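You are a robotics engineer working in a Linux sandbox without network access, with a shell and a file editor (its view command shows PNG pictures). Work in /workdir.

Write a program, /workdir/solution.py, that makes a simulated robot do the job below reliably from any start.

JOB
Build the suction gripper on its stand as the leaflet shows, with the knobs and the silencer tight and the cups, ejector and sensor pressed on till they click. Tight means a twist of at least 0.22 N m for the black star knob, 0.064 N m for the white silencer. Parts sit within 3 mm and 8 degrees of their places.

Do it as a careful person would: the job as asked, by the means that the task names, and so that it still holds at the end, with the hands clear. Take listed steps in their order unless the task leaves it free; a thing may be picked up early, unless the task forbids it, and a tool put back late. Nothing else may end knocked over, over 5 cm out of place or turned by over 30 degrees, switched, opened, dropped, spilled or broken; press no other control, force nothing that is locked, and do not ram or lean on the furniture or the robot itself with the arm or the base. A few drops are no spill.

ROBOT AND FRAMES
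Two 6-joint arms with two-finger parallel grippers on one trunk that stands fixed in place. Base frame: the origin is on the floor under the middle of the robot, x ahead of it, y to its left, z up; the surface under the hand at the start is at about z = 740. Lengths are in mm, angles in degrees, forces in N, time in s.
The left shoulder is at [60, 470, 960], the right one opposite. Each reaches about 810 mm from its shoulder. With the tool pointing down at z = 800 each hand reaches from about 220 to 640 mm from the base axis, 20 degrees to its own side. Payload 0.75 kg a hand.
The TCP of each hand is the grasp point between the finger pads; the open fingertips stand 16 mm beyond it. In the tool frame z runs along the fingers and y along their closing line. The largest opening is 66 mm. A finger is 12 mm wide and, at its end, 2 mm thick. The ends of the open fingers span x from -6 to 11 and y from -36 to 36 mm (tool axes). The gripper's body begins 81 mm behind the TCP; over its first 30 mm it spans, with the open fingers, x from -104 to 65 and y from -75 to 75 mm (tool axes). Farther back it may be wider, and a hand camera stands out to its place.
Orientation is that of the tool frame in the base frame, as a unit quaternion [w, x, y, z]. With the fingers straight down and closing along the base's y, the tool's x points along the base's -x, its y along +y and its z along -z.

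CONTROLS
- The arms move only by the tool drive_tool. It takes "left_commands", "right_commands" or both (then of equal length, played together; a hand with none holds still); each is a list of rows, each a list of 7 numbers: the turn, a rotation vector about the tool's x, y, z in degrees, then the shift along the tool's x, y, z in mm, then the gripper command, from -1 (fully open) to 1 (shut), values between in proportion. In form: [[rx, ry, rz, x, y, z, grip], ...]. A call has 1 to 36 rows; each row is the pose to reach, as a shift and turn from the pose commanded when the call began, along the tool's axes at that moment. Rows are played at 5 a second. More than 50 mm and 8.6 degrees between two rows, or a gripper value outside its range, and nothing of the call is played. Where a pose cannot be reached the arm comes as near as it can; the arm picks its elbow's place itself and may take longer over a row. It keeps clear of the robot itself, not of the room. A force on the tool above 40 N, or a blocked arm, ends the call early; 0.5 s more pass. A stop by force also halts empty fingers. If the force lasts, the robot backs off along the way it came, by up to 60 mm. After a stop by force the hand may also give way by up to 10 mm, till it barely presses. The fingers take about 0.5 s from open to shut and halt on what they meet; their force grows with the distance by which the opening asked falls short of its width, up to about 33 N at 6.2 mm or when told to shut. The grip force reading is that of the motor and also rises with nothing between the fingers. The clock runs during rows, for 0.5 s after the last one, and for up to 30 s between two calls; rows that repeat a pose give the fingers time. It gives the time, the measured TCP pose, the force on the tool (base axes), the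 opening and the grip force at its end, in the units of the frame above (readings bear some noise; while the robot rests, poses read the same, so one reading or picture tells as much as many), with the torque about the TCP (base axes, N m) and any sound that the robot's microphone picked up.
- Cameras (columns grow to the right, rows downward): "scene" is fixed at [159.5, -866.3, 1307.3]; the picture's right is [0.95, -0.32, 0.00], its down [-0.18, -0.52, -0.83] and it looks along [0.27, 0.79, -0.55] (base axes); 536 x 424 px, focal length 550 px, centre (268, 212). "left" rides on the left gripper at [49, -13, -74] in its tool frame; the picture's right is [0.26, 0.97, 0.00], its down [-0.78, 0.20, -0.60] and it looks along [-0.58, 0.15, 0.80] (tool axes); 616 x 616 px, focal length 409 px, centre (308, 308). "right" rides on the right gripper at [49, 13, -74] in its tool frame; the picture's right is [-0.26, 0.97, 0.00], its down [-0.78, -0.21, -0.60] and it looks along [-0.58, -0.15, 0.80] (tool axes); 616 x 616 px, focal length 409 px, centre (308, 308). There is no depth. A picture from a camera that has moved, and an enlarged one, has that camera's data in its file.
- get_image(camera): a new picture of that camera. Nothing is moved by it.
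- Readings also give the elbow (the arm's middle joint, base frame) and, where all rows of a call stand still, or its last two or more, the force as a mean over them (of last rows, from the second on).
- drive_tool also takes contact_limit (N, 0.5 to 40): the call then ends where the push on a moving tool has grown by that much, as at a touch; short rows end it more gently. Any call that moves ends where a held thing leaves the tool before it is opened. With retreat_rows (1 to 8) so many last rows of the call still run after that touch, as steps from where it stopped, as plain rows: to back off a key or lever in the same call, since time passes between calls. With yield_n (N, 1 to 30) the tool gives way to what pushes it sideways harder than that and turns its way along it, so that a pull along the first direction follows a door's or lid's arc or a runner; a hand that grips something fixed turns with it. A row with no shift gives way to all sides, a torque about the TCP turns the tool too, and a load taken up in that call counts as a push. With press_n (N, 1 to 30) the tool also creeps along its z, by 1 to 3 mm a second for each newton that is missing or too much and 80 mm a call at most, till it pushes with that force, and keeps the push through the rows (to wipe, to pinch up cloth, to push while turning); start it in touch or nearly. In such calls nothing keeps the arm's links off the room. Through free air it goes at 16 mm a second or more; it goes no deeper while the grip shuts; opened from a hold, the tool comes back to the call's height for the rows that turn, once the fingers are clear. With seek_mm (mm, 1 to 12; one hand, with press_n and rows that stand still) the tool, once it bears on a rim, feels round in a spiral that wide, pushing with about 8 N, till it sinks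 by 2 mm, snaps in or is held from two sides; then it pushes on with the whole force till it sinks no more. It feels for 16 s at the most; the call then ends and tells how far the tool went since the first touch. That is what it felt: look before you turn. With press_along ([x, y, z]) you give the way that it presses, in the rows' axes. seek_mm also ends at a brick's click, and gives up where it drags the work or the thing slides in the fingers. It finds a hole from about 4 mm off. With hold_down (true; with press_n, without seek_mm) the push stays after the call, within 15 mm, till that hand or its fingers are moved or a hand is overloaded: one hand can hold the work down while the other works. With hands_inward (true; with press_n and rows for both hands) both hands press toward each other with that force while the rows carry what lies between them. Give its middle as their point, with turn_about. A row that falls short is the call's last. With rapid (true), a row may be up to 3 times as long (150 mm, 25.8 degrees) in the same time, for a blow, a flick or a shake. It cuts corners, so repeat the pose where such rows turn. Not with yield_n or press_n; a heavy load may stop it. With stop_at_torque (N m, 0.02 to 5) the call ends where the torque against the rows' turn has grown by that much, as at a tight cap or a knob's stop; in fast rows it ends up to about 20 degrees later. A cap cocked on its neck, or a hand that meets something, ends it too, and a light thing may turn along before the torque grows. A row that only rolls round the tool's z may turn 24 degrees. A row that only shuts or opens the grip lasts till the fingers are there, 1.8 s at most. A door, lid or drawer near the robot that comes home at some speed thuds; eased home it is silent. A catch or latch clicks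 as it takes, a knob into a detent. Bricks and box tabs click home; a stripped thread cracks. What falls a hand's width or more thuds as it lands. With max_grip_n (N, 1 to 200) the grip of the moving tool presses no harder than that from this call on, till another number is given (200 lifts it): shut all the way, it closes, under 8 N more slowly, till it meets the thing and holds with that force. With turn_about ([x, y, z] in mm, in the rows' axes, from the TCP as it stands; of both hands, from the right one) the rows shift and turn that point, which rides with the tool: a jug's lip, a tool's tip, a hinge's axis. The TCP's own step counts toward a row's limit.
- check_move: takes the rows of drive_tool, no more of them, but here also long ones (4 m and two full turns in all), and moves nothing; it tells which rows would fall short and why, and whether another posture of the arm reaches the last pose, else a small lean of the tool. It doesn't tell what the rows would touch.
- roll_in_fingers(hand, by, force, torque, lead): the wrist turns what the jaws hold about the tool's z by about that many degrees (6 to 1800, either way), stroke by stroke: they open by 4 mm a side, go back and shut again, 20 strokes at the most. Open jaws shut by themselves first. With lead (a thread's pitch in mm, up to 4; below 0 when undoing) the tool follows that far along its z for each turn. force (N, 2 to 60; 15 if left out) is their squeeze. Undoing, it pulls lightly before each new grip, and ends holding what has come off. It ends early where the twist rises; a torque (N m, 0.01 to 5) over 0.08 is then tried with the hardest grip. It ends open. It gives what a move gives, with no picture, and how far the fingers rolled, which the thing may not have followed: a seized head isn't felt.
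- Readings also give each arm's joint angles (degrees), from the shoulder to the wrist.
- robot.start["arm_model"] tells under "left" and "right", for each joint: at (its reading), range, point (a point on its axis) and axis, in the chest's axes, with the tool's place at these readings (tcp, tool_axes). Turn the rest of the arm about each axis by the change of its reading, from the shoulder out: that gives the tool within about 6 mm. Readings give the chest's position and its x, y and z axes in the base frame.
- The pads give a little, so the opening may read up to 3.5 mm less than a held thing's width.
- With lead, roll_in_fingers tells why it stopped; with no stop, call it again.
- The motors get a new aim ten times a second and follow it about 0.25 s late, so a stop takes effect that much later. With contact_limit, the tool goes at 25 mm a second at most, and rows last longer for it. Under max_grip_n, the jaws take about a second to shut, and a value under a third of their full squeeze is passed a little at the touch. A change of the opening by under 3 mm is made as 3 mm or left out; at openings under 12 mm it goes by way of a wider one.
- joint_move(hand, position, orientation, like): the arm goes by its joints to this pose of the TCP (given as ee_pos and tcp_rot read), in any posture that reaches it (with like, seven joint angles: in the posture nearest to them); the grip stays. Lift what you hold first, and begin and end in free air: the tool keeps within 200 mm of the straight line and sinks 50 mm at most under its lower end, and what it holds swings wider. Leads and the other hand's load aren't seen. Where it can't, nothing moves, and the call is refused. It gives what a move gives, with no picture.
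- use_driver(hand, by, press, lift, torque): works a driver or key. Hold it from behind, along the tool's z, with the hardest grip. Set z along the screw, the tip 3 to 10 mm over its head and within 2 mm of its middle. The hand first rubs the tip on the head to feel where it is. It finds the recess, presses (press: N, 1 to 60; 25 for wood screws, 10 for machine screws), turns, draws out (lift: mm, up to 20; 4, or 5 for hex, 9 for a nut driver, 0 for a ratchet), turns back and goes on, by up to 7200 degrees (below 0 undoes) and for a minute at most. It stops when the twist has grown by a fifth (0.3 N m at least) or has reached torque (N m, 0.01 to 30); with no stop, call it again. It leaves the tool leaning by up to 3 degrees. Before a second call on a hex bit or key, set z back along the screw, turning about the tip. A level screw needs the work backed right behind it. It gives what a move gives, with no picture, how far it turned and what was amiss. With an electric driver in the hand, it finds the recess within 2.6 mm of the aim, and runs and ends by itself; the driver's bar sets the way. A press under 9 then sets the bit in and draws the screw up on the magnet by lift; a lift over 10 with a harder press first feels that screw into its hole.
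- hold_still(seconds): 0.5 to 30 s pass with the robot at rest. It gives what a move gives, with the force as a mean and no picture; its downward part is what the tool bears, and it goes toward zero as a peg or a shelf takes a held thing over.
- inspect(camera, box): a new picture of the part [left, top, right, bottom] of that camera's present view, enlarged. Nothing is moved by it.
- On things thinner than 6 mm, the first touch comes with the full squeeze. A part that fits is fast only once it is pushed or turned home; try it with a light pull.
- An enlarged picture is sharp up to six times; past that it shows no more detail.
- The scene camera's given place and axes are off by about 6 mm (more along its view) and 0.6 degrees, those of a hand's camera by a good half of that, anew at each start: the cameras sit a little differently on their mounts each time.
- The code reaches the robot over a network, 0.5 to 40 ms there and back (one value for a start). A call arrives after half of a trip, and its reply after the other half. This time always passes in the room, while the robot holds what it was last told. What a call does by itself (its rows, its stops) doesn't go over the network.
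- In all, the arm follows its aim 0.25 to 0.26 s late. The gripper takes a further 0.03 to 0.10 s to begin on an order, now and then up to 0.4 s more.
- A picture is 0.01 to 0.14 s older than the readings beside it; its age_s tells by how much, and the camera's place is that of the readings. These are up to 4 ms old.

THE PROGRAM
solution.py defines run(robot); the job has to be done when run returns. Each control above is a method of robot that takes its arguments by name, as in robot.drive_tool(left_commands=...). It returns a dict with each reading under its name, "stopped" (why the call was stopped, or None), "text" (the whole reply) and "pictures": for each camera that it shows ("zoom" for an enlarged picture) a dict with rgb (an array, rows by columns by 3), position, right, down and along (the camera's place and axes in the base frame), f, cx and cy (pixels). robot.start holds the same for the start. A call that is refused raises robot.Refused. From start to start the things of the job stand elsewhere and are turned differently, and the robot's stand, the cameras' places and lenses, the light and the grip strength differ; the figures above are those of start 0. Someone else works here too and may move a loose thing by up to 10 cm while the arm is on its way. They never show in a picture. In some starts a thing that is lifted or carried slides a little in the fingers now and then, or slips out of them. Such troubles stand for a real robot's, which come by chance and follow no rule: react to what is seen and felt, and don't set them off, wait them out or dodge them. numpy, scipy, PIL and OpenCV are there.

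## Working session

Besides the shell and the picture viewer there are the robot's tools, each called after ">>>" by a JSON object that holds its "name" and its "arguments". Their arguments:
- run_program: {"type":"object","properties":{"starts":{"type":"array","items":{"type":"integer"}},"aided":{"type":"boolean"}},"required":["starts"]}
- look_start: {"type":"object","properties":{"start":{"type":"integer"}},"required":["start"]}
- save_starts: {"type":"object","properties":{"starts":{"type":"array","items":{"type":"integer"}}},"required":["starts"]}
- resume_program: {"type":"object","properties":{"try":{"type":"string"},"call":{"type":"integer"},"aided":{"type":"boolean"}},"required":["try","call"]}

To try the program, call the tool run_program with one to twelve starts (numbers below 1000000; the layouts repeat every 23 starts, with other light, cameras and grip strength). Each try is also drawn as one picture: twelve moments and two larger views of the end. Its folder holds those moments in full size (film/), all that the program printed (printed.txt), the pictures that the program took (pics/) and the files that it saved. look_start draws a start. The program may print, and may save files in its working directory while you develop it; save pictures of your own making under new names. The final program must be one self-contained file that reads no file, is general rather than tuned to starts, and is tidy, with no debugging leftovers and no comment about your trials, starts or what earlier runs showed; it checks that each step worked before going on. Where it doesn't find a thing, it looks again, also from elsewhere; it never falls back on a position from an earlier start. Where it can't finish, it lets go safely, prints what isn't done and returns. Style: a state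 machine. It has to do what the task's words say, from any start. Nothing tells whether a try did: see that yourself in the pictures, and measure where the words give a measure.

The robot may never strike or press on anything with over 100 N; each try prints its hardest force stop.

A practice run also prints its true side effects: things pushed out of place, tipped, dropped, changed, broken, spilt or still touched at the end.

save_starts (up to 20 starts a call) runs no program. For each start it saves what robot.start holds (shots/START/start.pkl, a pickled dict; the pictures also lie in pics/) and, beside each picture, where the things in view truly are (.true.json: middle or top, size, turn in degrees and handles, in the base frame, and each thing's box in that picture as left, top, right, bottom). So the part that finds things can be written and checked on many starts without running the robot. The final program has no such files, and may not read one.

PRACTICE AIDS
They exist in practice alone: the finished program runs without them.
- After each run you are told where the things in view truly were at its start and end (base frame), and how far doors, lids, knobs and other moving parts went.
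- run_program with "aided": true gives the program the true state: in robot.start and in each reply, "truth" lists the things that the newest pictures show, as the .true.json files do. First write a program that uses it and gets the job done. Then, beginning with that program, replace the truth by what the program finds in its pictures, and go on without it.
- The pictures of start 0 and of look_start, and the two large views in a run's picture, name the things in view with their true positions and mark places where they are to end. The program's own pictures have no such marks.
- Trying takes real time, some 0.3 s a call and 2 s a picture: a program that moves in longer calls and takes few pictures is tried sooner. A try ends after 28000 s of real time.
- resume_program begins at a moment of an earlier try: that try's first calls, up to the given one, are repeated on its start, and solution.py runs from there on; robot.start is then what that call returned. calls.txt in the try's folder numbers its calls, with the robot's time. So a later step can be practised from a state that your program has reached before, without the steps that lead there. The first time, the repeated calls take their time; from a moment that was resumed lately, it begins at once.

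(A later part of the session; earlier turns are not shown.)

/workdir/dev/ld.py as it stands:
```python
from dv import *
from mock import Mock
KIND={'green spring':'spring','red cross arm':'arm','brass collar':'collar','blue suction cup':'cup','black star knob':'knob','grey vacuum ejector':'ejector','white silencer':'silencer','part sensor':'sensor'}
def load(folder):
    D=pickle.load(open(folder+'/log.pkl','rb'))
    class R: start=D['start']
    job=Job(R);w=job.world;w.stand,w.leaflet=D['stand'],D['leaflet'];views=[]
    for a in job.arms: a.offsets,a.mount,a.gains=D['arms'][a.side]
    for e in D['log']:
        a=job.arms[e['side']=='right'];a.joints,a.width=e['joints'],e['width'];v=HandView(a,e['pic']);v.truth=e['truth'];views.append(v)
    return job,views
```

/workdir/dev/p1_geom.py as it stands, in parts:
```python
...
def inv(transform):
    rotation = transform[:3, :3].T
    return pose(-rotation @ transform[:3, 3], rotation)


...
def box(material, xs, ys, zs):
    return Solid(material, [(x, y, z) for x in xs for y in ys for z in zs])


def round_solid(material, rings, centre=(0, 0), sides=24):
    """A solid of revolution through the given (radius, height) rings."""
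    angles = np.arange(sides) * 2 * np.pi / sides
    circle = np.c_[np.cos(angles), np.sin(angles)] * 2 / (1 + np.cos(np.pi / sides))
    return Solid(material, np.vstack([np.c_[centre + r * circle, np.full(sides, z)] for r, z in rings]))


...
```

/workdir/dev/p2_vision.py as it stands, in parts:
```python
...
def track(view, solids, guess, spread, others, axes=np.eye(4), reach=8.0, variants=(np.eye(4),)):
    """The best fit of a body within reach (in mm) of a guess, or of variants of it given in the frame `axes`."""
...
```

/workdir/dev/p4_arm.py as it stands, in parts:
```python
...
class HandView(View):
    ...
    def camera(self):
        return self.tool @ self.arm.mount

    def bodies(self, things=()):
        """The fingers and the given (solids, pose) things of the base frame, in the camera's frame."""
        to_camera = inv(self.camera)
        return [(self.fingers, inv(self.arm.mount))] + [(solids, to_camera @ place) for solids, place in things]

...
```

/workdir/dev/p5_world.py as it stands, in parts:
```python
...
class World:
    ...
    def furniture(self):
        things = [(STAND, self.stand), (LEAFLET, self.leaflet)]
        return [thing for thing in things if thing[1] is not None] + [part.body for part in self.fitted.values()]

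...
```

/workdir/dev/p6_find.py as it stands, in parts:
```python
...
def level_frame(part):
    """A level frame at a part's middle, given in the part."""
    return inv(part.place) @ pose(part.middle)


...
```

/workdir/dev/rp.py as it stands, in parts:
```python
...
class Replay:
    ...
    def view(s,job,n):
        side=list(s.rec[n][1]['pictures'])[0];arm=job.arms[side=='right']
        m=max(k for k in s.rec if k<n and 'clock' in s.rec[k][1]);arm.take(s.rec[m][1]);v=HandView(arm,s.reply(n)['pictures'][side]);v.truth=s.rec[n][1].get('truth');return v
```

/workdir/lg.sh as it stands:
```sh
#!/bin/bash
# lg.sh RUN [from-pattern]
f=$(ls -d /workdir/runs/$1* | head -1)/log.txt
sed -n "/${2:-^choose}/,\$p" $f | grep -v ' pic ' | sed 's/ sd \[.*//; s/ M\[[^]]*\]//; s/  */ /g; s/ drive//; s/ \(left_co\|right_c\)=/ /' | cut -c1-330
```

View /workdir/start0/pics/000_scene.png

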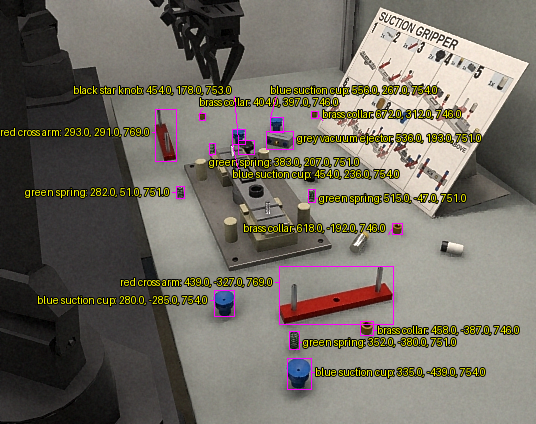

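```bash
cd /workdir; ls dev/vn.py && cat dev/vn.py; ./lg.sh 022 . | cut -c1-200 | head -70; ./lg.sh 024 . | cut -c1-200 | tail -50
```

```text
dev/vn.py
"""vn.py RUN call[:x0,y0,x1,y1] ...  -> m.png with the fits' marks"""
import sys,pickle,glob,cv2,numpy as np
from PIL import Image
run=sys.argv[1];run=run if '/' in run else sorted(glob.glob(f'/workdir/runs/{run}*'))[0]
rec,notes=pickle.load(open(run+'/rec.pkl','rb'))
first=rec[0][0]-1
def pic(n):
    fs=sorted(f for f in glob.glob(run+'/pics/*.png') if not f.split('/')[-1].startswith('000'))
    have=[(c,k) for c,_,r in rec for k in r.get('pictures',{})]
    fs=fs[len(fs)-len(have):]
    return np.array(Image.open(fs[[c for c,k in have].index(n)]).convert('RGB'))
if __name__=='__main__':
    S=420;ims=[]
    for a in sys.argv[2:]:
        if a.startswith('s='): S=int(a[2:]);continue
        n,_,b=a.partition(':');raw=n.endswith('r');n=int(n.rstrip('r'));im=pic(n);x0,y0,x1,y1=map(int,b.split(',')) if b else (0,0,616,616)
        k=S/max(x1-x0,y1-y0);im=cv2.resize(im[y0:y1,x0:x1],None,fx=k,fy=k,interpolation=cv2.INTER_AREA if k<1 else cv2.INTER_CUBIC)
        for c,tag,pts,good in notes:
            if c==n and not raw:
                for u,g in zip(pts,good): cv2.circle(im,tuple(np.int32(((u-(x0,y0)+.5)*k-.5)*16)),10,((0,255,255) if tag=='load' else (0,255,0)) if g else (255,0,255),-1,cv2.LINE_AA,4)
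        cv2.putText(im,str(n),(3,14),0,.5,(255,255,0),1,cv2.LINE_AA);m=np.zeros((S,S,3),np.uint8);m[:im.shape[0],:im.shape[1]]=im[:S,:S];ims.append(m)
    cols=min(len(ims),max(1,1300//S));ims+=[0*ims[0]]*(-len(ims)%cols)
    Image.fromarray(np.vstack([np.hstack(ims[i:i+cols]) for i in range(0,len(ims),cols)])).save('/workdir/m.png')
choose @42
approach right cross arm @42
 43 135s l 15 p[294.3, 470.9, 1078.5] F[5.67, -1.0, 4.03] w66.0 g0.0 
 44 139s r 16 p[443.9, -328.5, 926.7] F[-7.82, -3.8, -0.67] w66.0 g0.1 
 part sup 0.98 n 161 err 0.29
 moved [-0. 0. 0. 0.2 -0. -0.3]
grasp right cross arm @45
 move right lean 0 w 26 40 pad [ 2.5 0. 11.5] cost 0.03 seated True at [ 443.6 -325. 768.1]
 46 143s r 14 p[441.6, -329.4, 785.3] F[1.31, 0.81, 3.14] w40.0 g0.0 
 part sup 0.97 n 347 err 0.24
 moved [0. 0.1 0. 0.2 0.2 1.6]
 48 146s r 9 p[443.0, -330.6, 780.7] F[1.84, -0.24, 3.16] w40.0 g0.0 
 49 148s r 9 p[443.1, -328.8, 780.3] F[2.0, -0.28, 2.72] w40.0 g0.0 
 50 150s r 7 p[443.3, -328.8, 758.9] F[-1.92, -0.8, 3.1] w40.0 g0.1 
 pick miss [0.5 1. 0.3]
 51 151s r 2 p[443.2, -328.9, 758.8] F[-2.87, -1.18, 3.25] w25.3 g33.1 
 closed 25.30 [0.4 0.9 0.2]
 52 153s r 7 p[438.6, -330.2, 783.8] F[1.74, 1.08, -7.1] w25.3 g33.2 
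align right cross arm @52
 53 159s r 25 p[404.2, -135.7, 840.0] F[1.96, 0.79, 2.77] w25.3 g32.8 
 load sup 0.96 n 399 err 0.26
 in hand [-0.2 -0.3 0.1 0.2 0. 6.6]
 stand sup 0.86 n 228 err 0.40
 drift [ 0.1 -0. 0. -1.2 -0.2 0. ]
 55 162s r 10 p[404.4, -135.1, 847.3] F[1.35, 0.86, 1.28] w25.3 g32.8 
 56 164s r 9 p[403.2, -134.2, 847.3] F[1.45, 0.4, 1.58] w25.3 g33.2 
 hover miss [-0.1 -0.3 0.6]
insert right cross arm @56
 57 166s r 6 p[403.9, -133.5, 833.0] F[1.43, 0.88, 1.52] w25.3 g33.3 
 entry [ 0.6 0.4 18.3]
 58 167s r 6 p[404.1, -133.3, 815.9] F[0.74, 0.64, 3.3] w25.3 g32.9 
 59 168s r 3 p[404.2, -133.3, 815.8] F[3.09, 3.06, 7.67] w25.3 g32.9 
 insert miss [0.8 0.6 1.1]
fasten right cross arm @60
release right cross arm @60
 61 170s r 2 p[404.2, -132.6, 815.8] F[2.12, 2.28, 0.51] w35.4 g0.1 
 62 172s r 8 p[403.7, -133.1, 845.4] F[-0.18, -0.34, -5.01] w35.4 g0.1 
choose right cross arm @62
approach left cross arm @62
 63 178s r 27 p[281.7, -470.6, 1078.5] F[5.85, 1.51, 3.19] w35.4 g0.1 
 64 184s l 27 p[296.4, 289.4, 923.3] F[1.12, -0.35, 3.24] w66.0 g0.1 
 part sup 0.99 n 171 err 0.26
 moved [ 0. -0. 0. -0. 0.6 1.2]
grasp left cross arm @65
 move left lean 0 w 26 40 pad [ 2.5 0. 11.5] cost 0.07 seated True at [290.3 293.2 772.5]
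 66 189s l 14 p[293.2, 288.4, 788.5] F[1.83, 0.24, 3.06] w40.0 g0.0 
 part sup 0.96 n 336 err 0.22
 moved [ 0.2 0. 0. 1.1 -0.2 -1. ]
 68 192s l 9 p[294.2, 286.6, 781.4] F[1.77, -0.93, 2.77] w40.0 g0.0 
 69 194s l 9 p[293.4, 286.4, 781.2] F[2.42, 0.03, 3.36] w40.0 g0.1 
 70 196s l 9 p[292.5, 285.9, 781.1] F[2.28, -0.21, 3.24] w40.0 g0.0 
 71 198s l 7 p[292.2, 285.1, 759.9] F[-0.99, -0.2, 3.17] w40.0 g0.1 
 pick miss [ 0.3 -0.4 0.6]
 72 199s l 2 p[292.4, 285.4, 759.9] F[-1.0, 1.32, 2.75] w25.3 g33.3 
 closed 25.30 [ 0.5 -0.1 0.6]
 73 201s l 7 p[289.5, 287.2, 785.5] F[0.85, -1.25, -7.25] w25.3 g33.5 
align left cross arm @73
 74 209s l 36 p[401.9, 87.5, 838.2] F[1.29, -1.11, 1.7] w25.3 g32.9 
 75 210s l 3 p[401.7, 87.5, 837.9] F[1.46, -0.92, 1.62] w25.3 g33.0 
 load sup 0.99 n 405 err 0.27
 in hand [ 0.1 0.1 -0.1 -1. 0.6 1. ]
 stand sup 0.93 n 287 err 0.45
 drift [ 0. -0.2 0. 0.8 -0.4 0.2]
 77 213s l 10 p[401.6, 86.5, 839.4] F[1.17, 0.35, 1.6] w25.3 g32.9 
 78 215s l 10 p[400.9, 84.2, 839.2] F[1.87, -1.31, 1.48] w25.3 g33.1 
 hover miss [ 0.4 -0.5 0.1]
insert left cross arm @78
 79 217s l 6 p[401.0, 84.8, 826.1] F[0.63, -0.68, 1.4] w25.3 g33.1 
 entry [ 0.6 0.1 18.9]
 80 219s l 6 p[401.1, 84.6, 808.7] F[1.63, -0.61, 4.29] w25.3 g33.2 
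 118 312s l 19 stop_at=0.25 max_gri=12 p[397.8, 86.2, 824.2] F[0.05, -0.11, -0.37] w32.6 g10.1 
 rolled 4.89 [-0.8 0.8 -0.6]
 119 313s l 2 p[396.9, 87.1, 824.1] F[-0.13, 0.01, -0.56] w45.5 g0.1 
 120 317s l 18 p[396.4, 87.0, 824.0] F[1.32, -1.17, -0.01] w45.5 g0.1 
 121 319s l 2 max_gri=12 p[397.5, 87.3, 823.9] F[2.23, -1.79, -0.26] w32.6 g10.0 
 122 324s l 19 stop_at=0.25 max_gri=12 p[397.0, 86.7, 823.4] F[2.15, -1.78, -0.16] w32.6 g10.0 
 rolled 3.74 [-1.6 1.3 -1.4]
 123 325s l 2 p[396.2, 86.4, 823.5] F[2.17, -2.83, -0.55] w45.5 g0.0 
 124 329s l 18 p[396.5, 86.3, 823.4] F[3.26, -3.23, -0.05] w45.5 g0.1 
 125 331s l 2 max_gri=12 p[397.2, 87.8, 823.4] F[0.55, -0.26, 0.07] w32.8 g10.0 
 126 337s l 19 stop_at=0.25 max_gri=12 p[396.8, 87.0, 823.2] F[-1.3, 2.05, -0.27] w32.8 g9.2 
 rolled 2.60 [-1.8 1.6 -1.6]
 127 338s l 2 p[395.6, 86.7, 823.1] F[-1.0, 0.88, -1.41] w45.8 g0.1 
 128 342s l 18 p[395.7, 87.5, 823.4] F[-0.59, 1.08, -0.42] w45.8 g0.1 
 129 344s l 2 max_gri=12 p[397.1, 88.4, 823.3] F[1.13, -0.74, 0.35] w32.8 g9.9 
 130 347s l 19 stop_at=0.25 max_gri=12 p[408.4, 90.8, 825.1] F[-0.7, 1.0, 0.5] w33.0 g10.9 stopped in row 7 (left hand): the torque grew by the amount asked; the commanded pose is now the measured one
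 rolled 1.45 [9.8 5.5 0.2]
 truth [([399.0, 91.0, 815.0], 131.0, 0)] 70.06
 132 348s l 2 p[406.8, 91.1, 825.3] F[-1.02, 2.76, 0.08] w46.0 g0.0 
 133 350s l 6 p[407.1, 90.2, 825.1] F[2.96, -2.83, 0.18] w46.0 g0.0 
 134 352s l 2 max_gri=6 p[405.5, 91.9, 824.6] F[-0.07, 0.98, 0.63] w32.8 g6.3 
 135 353s l 3 p[405.4, 90.6, 824.7] F[0.0, -0.1, 1.0] w33.0 g6.7 
 136 354s l 3 p[406.3, 91.1, 824.9] F[0.9, -1.7, 0.4] w33.2 g7.7 
 137 355s l 3 p[407.1, 91.3, 824.6] F[0.1, -0.3, 0.7] w33.4 g8.4 
 138 356s l 3 p[407.6, 91.7, 824.7] F[-2.9, 3.7, -0.1] w33.0 g6.8 
 truth [([400.0, 90.0, 815.0], 131.0, 0)] 84.43
 140 357s l 2 p[406.1, 91.7, 824.7] F[-2.31, 2.91, -0.67] w46.0 g0.1 
 141 359s l 5 p[406.4, 91.2, 824.7] F[0.54, 0.24, 0.59] w46.0 g0.0 
 142 361s l 2 max_gri=12 p[405.9, 92.2, 823.5] F[-0.03, 0.73, 1.0] w32.6 g9.8 
 143 362s l 3 p[406.2, 92.0, 823.5] F[-5.0, 3.2, -0.4] w32.6 g8.8 
 144 363s l 3 p[407.0, 92.2, 823.7] F[-0.9, 2.2, -0.5] w32.8 g10.8 
 145 364s l 3 p[407.3, 92.4, 823.6] F[5.0, -3.6, 0.4] w32.1 g9.8 
 146 366s l 3 p[407.9, 92.8, 823.6] F[-3.9, 5.7, -0.4] w31.7 g9.7 
 truth [([399.0, 90.0, 815.0], 130.0, 0)] 84.17
 148 367s l 2 p[406.0, 92.8, 823.6] F[-4.44, 5.64, -1.12] w45.5 g0.1 
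 149 369s l 5 p[406.3, 91.0, 823.9] F[0.45, 0.3, -0.3] w45.5 g0.1 
 150 370s l 2 max_gri=20 p[406.2, 92.3, 823.8] F[0.32, 0.42, 0.83] w32.3 g19.7 
 151 371s l 3 p[406.3, 91.8, 823.8] F[1.0, -3.2, 0.1] w32.3 g20.1 
 152 372s l 3 p[407.2, 91.8, 823.8] F[0.7, -1.1, 0.1] w32.1 g18.7 
 153 374s l 3 p[407.8, 92.5, 823.8] F[2.6, -1.5, 0.1] w32.1 g18.6 
 154 375s l 3 p[408.0, 92.8, 823.8] F[4.0, -3.4, 0.9] w31.5 g19.0 
 truth [([399.0, 90.0, 815.0], 127.0, 0)] 84.43
 156 376s l 2 p[406.3, 92.2, 823.7] F[-2.59, 3.31, 0.03] w46.4 g0.1 
 157 378s l 5 p[407.2, 90.4, 823.8] F[3.62, -3.55, 0.01] w46.4 g0.1 
 158 379s l 2 max_gri=33 p[405.6, 92.0, 823.7] F[-0.54, 1.73, 0.55] w32.1 g32.9 
 159 380s l 3 p[406.5, 91.9, 823.7] F[-2.0, 1.7, -0.3] w32.1 g33.5 
 160 381s l 3 p[407.0, 91.5, 823.7] F[-0.1, -1.4, 0.8] w32.1 g32.8 
 161 382s l 3 p[407.3, 91.6, 823.9] F[-3.0, 2.9, -1.5] w32.1 g33.0 
 162 383s l 3 p[407.8, 91.4, 823.9] F[2.5, -2.9, 0.0] w32.1 g33.3 
 truth [([401.0, 89.0, 815.0], 117.0, 0)] 85.71
```

```bash
cd /workdir; ls runs/024_start0 | head -30; cat runs/024_start0/printed.txt | tail -20; python3 - <<'E'
import pickle
rec,_=pickle.load(open('runs/024_start0/rec.pkl','rb'))
t=[r['truth'] for n,k,r in rec if r.get('truth')][-1]
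for x in t: print(x)
print(rec[-2][2]['text'])
E
```

```text
calls.txt
ck_163_stop.pkl
ck_99_fasten.pkl
film
film.png
log.txt
pics
printed.txt
rec.pkl
solution.py
start.pkl
stop 163 2 cpu 1
{'name': 'green spring', 'centre': [282.0, 51.0, 751.0], 'size': [13.0, 13.0, 22.0], 'yaw': 8.0, 'tilt': 0, 'foot_top_z': [740.0, 762.0]}
{'name': 'red cross arm', 'centre': [401.0, 89.0, 819.0], 'size': [26.0, 170.0, 58.0], 'yaw': -91.0, 'tilt': 0, 'foot_top_z': [790.0, 848.0]}
{'name': 'red cross arm', 'centre': [398.0, -131.0, 819.0], 'size': [26.0, 170.0, 58.0], 'yaw': 90.0, 'tilt': 0, 'foot_top_z': [790.0, 848.0]}
{'name': 'green spring', 'centre': [383.0, 207.0, 751.0], 'size': [13.0, 13.0, 22.0], 'yaw': 109.0, 'tilt': 0, 'foot_top_z': [740.0, 762.0]}
{'name': 'green spring', 'centre': [352.0, -380.0, 751.0], 'size': [13.0, 13.0, 22.0], 'yaw': -180.0, 'tilt': 0, 'foot_top_z': [740.0, 762.0]}
{'name': 'brass collar', 'centre': [672.0, 312.0, 746.0], 'size': [16.0, 16.0, 12.0], 'yaw': -124.0, 'tilt': 0, 'foot_top_z': [740.0, 752.0]}
{'name': 'brass collar', 'centre': [404.0, 397.0, 746.0], 'size': [16.0, 16.0, 12.0], 'yaw': -12.0, 'tilt': 0, 'foot_top_z': [740.0, 752.0]}
{'name': 'brass collar', 'centre': [458.0, -387.0, 746.0], 'size': [16.0, 16.0, 12.0], 'yaw': -145.0, 'tilt': 0, 'foot_top_z': [740.0, 752.0]}
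{'name': 'green spring', 'centre': [515.0, -47.0, 751.0], 'size': [13.0, 13.0, 22.0], 'yaw': -8.0, 'tilt': 0, 'foot_top_z': [740.0, 762.0]}
{'name': 'brass collar', 'centre': [618.0, -192.0, 746.0], 'size': [16.0, 16.0, 12.0], 'yaw': 17.0, 'tilt': 0, 'foot_top_z': [740.0, 752.0]}
{'name': 'blue suction cup', 'centre': [454.0, 236.0, 754.0], 'size': [30.0, 29.0, 29.0], 'yaw': -178.0, 'tilt': 0, 'foot_top_z': [740.0, 769.0]}
{'name': 'blue suction cup', 'centre': [556.0, 267.0, 754.0], 'size': [30.0, 29.0, 29.0], 'yaw': 123.0, 'tilt': 0, 'foot_top_z': [740.0, 769.0]}
{'name': 'black star knob', 'centre': [401.0, 89.0, 815.0], 'size': [34.0, 34.0, 26.0], 'yaw': 117.0, 'tilt': 0, 'foot_top_z': [802.0, 828.0]}
{'name': 'blue suction cup', 'centre': [335.0, -439.0, 754.0], 'size': [30.0, 29.0, 29.0], 'yaw': 33.0, 'tilt': 0, 'foot_top_z': [740.0, 769.0]}
{'name': 'blue suction cup', 'centre': [280.0, -285.0, 754.0], 'size': [30.0, 29.0, 29.0], 'yaw': 65.0, 'tilt': 0, 'foot_top_z': [740.0, 769.0]}
{'name': 'grey vacuum ejector', 'centre': [536.0, 193.0, 751.0], 'size': [56.0, 22.0, 35.0], 'yaw': -45.0, 'tilt': 90, 'foot_top_z': [740.0, 762.0]}
clock: 383.4
left_ee_pos: [407.8, 91.4, 823.9]
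left_tcp_rot: [0.021, -0.315, 0.949, -0.008]
left_wrist_force: [2.5, -2.9, 0.0]
left_moment: [0.2, 0.14, 0.88]
left_grip_width: 32.1
left_finger_force: 33.3
left_joint angles: [48.1, 39.7, 0.0, 75.9, -2.0, 62.6, 85.6]
left_elbow: [217.9, 293.0, 1153.1]
right_ee_pos: [279.5, -471.5, 1078.3]
right_tcp_rot: [-0.014, 0.025, 1.0, 0.012]
right_wrist_force: [1.0, -0.5, -1.0]
right_moment: [-0.01, 0.0, -0.01]
right_grip_width: 35.4
right_finger_force: 0.1
right_joint angles: [-1.6, -25.3, 0.0, 111.3, 1.4, 95.7, 1.2]
right_elbow: [-14.0, -468.0, 1256.9]
left joints allow a turn about the tool's z of: [260.0, -90.0]
chest position: [0.2, 0.2, 959.9]
chest axes: [[1.0, 0.0, -0.0001], [0.0, 1.0, 0.0], [0.0001, 0.0, 1.0]]
```

```bash
cd /workdir/dev; cat dv.py | head -60; cat > t31.py <<'E'
from rp import *
R=Replay('022')
for n in (45,47,65,67):
    job=R.job(n);v=R.view(job,n);part=job.part
    out=[]
    for bar in (9,10,11,12,13):
        sh=[box("red", (-85, 85), (-13, 13), (0, bar))]+[round_solid("steel", [(3.9, bar), (3.9, 56.5), (2.5, 58)], (x, 0), 16) for x in (66,-66)]
        f=track(v,sh,inv(v.camera)@part.place,[2,2,10,6,6,5],v.bodies(job.world.furniture()),level_frame(part),8)
        out.append((bar,round(f.support,2),round(f.error,2),round((v.camera@f.place)[2,3],1)))
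    print(n,out)
E
python3 t31.py
```

```text
import sys,pickle,json,glob,os
_D=os.path.dirname(os.path.abspath(__file__))
for _f in sorted(glob.glob(_D+'/p[0-9]_*.py')): exec(compile(open(_f).read(),_f,'exec'))
from PIL import Image
np.set_printoptions(precision=2,suppress=True,linewidth=170)
def draw(view,bodies,fit=None,scale=1,spacing=3.0):
    im=cv2.resize(view.rgb,None,fx=scale,fy=scale,interpolation=cv2.INTER_CUBIC)
    if fit is not None and hasattr(fit,'marks'):
        pts,_,_,good=fit.marks
    else:
        pts=view.outline(bodies,spacing)[0];good=np.ones(len(pts),bool)
    for u,g in zip(view.project(apply(bodies[0][1],pts)),good):
        cv2.circle(im,tuple(np.int32(((u+0.5)*scale-0.5)*16)),12,(0,255,0) if g else (255,0,255),-1,cv2.LINE_AA,4)
    return im
def wire(im,view,solids,place,col=(255,255,0),scale=1):
    for s in solids:
        c=apply(place,s.corners)
        if c[:,2].min()<5: continue
        h=cv2.convexHull(np.float32((view.project(c)+0.5)*scale-0.5))
        cv2.polylines(im,[np.int32(h*16)],True,col,1,cv2.LINE_AA,4)
    return im
def sheet(ims,out='/workdir/m.png',cols=3,scale=1.0,labels=None):
    H=max(i.shape[0] for i in ims);W=max(i.shape[1] for i in ims);rows=(len(ims)+cols-1)//cols
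    m=np.zeros((H*rows,W*cols,3),np.uint8)
    for k,i in enumerate(ims):
        y,x=k//cols*H,k%cols*W;m[y:y+i.shape[0],x:x+i.shape[1]]=i
        if labels: cv2.putText(m,str(labels[k]),(x+3,y+int(14/scale)),0,0.45/scale,(255,255,0),max(1,int(1/scale)),cv2.LINE_AA)
    if scale!=1: m=cv2.resize(m,None,fx=scale,fy=scale,interpolation=cv2.INTER_AREA)
    Image.fromarray(m).save(out)
def multifit(scene,P0,sig,views,reaches=(8,5,3,2,2),spacing=5.0,verbose=True):
    """scene(P,k)-> bodies for view k (first is fitted). P0 dict of arrays; sig dict of prior sigmas. keys ending in #k belong to view k"""
    keys=list(sig);P={k:np.array(v,float) for k,v in P0.items()}
    sizes=[P[k].size for k in keys];off=np.r_[0,np.cumsum(sizes)]
    x0=np.concatenate([P[k].ravel() for k in keys]);s=np.concatenate([np.broadcast_to(sig[k],P[k].shape).ravel() for k in keys])
    def un(x):
        Q=dict(P)
        for i,k in enumerate(keys): Q[k]=x[off[i]:off[i+1]].reshape(P[k].shape)
        return Q
    owner=np.concatenate([np.full(n,int(k.split('#')[1]) if '#' in k else -1) for k,n in zip(keys,sizes)])
    x=x0.copy()
    def pix(Q,k,src):
        so,pl=scene(Q,k)[0]
        allc=np.vstack([t.corners for t in so]);o=np.r_[0,np.cumsum([len(t.corners) for t in so])][src[:,0].astype(int)]
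        X=allc[o+src[:,1].astype(int)]*(1-src[:,3:])+allc[o+src[:,2].astype(int)]*src[:,3:]
        return views[k].project(apply(pl,X))
    for reach in reaches:
        M=[]
        Q=un(x)
        for k,v in enumerate(views):
            b=scene(Q,k);pts,n,c=v.outline(b,spacing)
            if len(pts)<5: M.append(None);continue
            u=v.project(apply(b[0][1],pts));o,cl=v.edges(u,n,c,reach);M.append((v.sources.copy(),n,(u*n).sum(1)+o,cl))
        ks=[k for k in range(len(views)) if M[k] is not None]
        def res(x,only=None):
            Q=un(x);return {k:M[k][2]-(pix(Q,k,M[k][0])*M[k][1]).sum(1) for k in ks if only is None or only<0 or only==k}
        r0=res(x);J={k:np.zeros((len(r0[k]),len(x))) for k in ks}
        for i in range(len(x)):
            d=np.zeros(len(x));d[i]=1e-2
            for k,r in res(x+d,owner[i]).items(): J[k][:,i]=(r0[k]-r)/1e-2
        J=np.vstack([J[k] for k in ks]);r=np.concatenate([r0[k] for k in ks]);cl=np.concatenate([M[k][3] for k in ks]);dx=np.zeros(len(x))
45 [(9, 0.96, 0.28, np.float64(739.2)), (10, 0.97, 0.29, np.float64(738.1)), (11, 0.98, 0.29, np.float64(738.0)), (12, 0.98, 0.27, np.float64(737.1)), (13, 0.98, 0.26, np.float64(736.3))]
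47 [(9, 0.96, 0.22, np.float64(741.7)), (10, 0.97, 0.23, np.float64(740.7)), (11, 1.0, 0.23, np.float64(739.7)), (12, 0.98, 0.23, np.float64(738.8)), (13, 0.98, 0.23, np.float64(737.7))]
65 [(9, 0.96, 0.2, np.float64(745.7)), (10, 0.97, 0.24, np.float64(744.8)), (11, 0.98, 0.23, np.float64(744.0)), (12, 0.99, 0.22, np.float64(743.1)), (13, 0.99, 0.23, np.float64(742.1))]
67 [(9, 0.97, 0.23, np.float64(743.5)), (10, 0.96, 0.22, np.float64(742.5)), (11, 0.99, 0.24, np.float64(741.4)), (12, 0.97, 0.23, np.float64(740.5)), (13, 0.98, 0.24, np.float64(739.5))]
```

```bash
cd /workdir; ls -l --time-style=full-iso runs/024_start0/{ck*,solution.py,start.pkl,film.png} runs/022_start0/{solution.py,film.png,ck_42*,ck_99*} | awk '{print $7,$9}'; ls -ld --time-style=full-iso runs/01[56]*/film.png | awk '{print $7,$9}'; head -3 runs/024_start0/log.txt | cut -c1-200; cat dev/t19.py; python3 - <<'E'
import json,glob
for s in range(20):
    T={}
    for f in glob.glob(f'/workdir/shots/{s}/pics/*.true.json'):
        d=json.load(open(f))
        d=d if isinstance(d,list) else d.get('things',d)
        for t in d: T[(t['name'],tuple(t.get('centre',t.get('top',[0]))))]=t
    print(s,[ (k[0][:12],k[1],T[k].get('yaw')) for k in T if 'beam' in k[0] or 'stand' in k[0]])
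E
```

```text
06:51:47.109662142 runs/022_start0/ck_42_approach.pkl
06:51:47.065545850 runs/022_start0/ck_42_choose.pkl
06:53:12.184188012 runs/022_start0/ck_99_fasten.pkl
00:00:00.000000000 runs/022_start0/film.png
06:51:46.098616539 runs/022_start0/solution.py
07:01:31.559960813 runs/024_start0/ck_163_stop.pkl
06:59:34.241174220 runs/024_start0/ck_99_fasten.pkl
00:00:00.000000000 runs/024_start0/film.png
06:59:32.724753255 runs/024_start0/solution.py
06:59:34.238689918 runs/024_start0/start.pkl
00:00:00.000000000 runs/015_start1/film.png
00:00:00.000000000 runs/015_start19/film.png
00:00:00.000000000 runs/016_start10/film.png
00:00:00.000000000 runs/016_start14/film.png
00:00:00.000000000 runs/016_start16/film.png
00:00:00.000000000 runs/016_start17/film.png
00:00:00.000000000 runs/016_start3/film.png
00:00:00.000000000 runs/016_start5/film.png
00:00:00.000000000 runs/016_start7/film.png
fasten left star knob @99
  100 260s drive l left_co=4 p[399.6, 85.4, 831.6] F[1.06, -1.41, 4.92] M[0.23, -0.31, -0.03] w33.0 g32.9  
  101 pic l
from ld import *
import time,collections
for f in sorted(glob.glob('runs/01[56]_start*'))[int(sys.argv[1])::int(sys.argv[2])]:
    job,V=load(f);w=job.world;w.loose,w.table=pickle.load(open(f+'/parts.pkl','rb'));print(f,w.stand[:2,3]);out=[];T=time.time()
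    for seats in STEPS:
        for seat in seats:
            cands=sorted([p for p in w.loose if p.kind==seat.kind],key=lambda p:norm(p.middle-w.seat_pose(seat)[:3,3]));p=cands[0];txt=seat.kind+':'
            for leg in range(5):
                t=time.time();m=Planner(w,job.arms,p,seat,0).first_move()
                if m is None: txt+=' NONE';break
                txt+=f' [{m.arm.side[0]} l{m.grasp.lean} w{m.grasp.width}/{m.opening:.0f} d{15.5-m.grasp.pad[2]:.0f} c{m.cost:.1f}'+(f' t{time.time()-t:.0f}' if time.time()-t>2 else '')+']'
                p.place=m.goal
                if m.seated: break
            w.loose.remove(p);p.place=w.seat_pose(seat);w.fitted[seat.name]=p
            if leg or not m or m.cost>1.5 or abs(m.grasp.lean)>8: out.append(txt)
    print('   '+'\n   '.join(out),round(time.time()-T))
0 []
1 []
2 []
3 []
4 []
5 []
6 []
7 []
8 []
9 []
10 []
11 []
12 []
13 []
14 []
15 []
16 []
17 []
18 []
19 []
```

```bash
cd /workdir; for d in runs/015* runs/016*; do echo $d $(ls -l --time-style=full-iso $d/solution.py $d/log.pkl 2>/dev/null| awk '{print substr($7,1,8),$9}' | sed 's#runs/[^/]*/##'); done; ls runs/016_start3; nproc; free -g | head -2
```

```text
runs/015_start1 05:52:52 log.pkl 05:45:23 solution.py
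runs/015_start19 05:52:58 log.pkl 05:45:26 solution.py
runs/016_start10 05:53:04 log.pkl 05:47:54 solution.py
runs/016_start14 05:53:11 log.pkl 05:47:53 solution.py
runs/016_start16 05:53:18 log.pkl 05:48:14 solution.py
runs/016_start17 05:53:25 log.pkl 05:48:19 solution.py
runs/016_start3 05:53:31 log.pkl 05:47:53 solution.py
runs/016_start5 05:53:37 log.pkl 05:48:19 solution.py
runs/016_start7 05:53:44 log.pkl 05:47:54 solution.py
calls.txt
film
film.png
log.pkl
parts.pkl
pics
printed.txt
solution.py
2
               total        used        free      shared  buff/cache   available
Mem:               3           0           3           0           0           3
```

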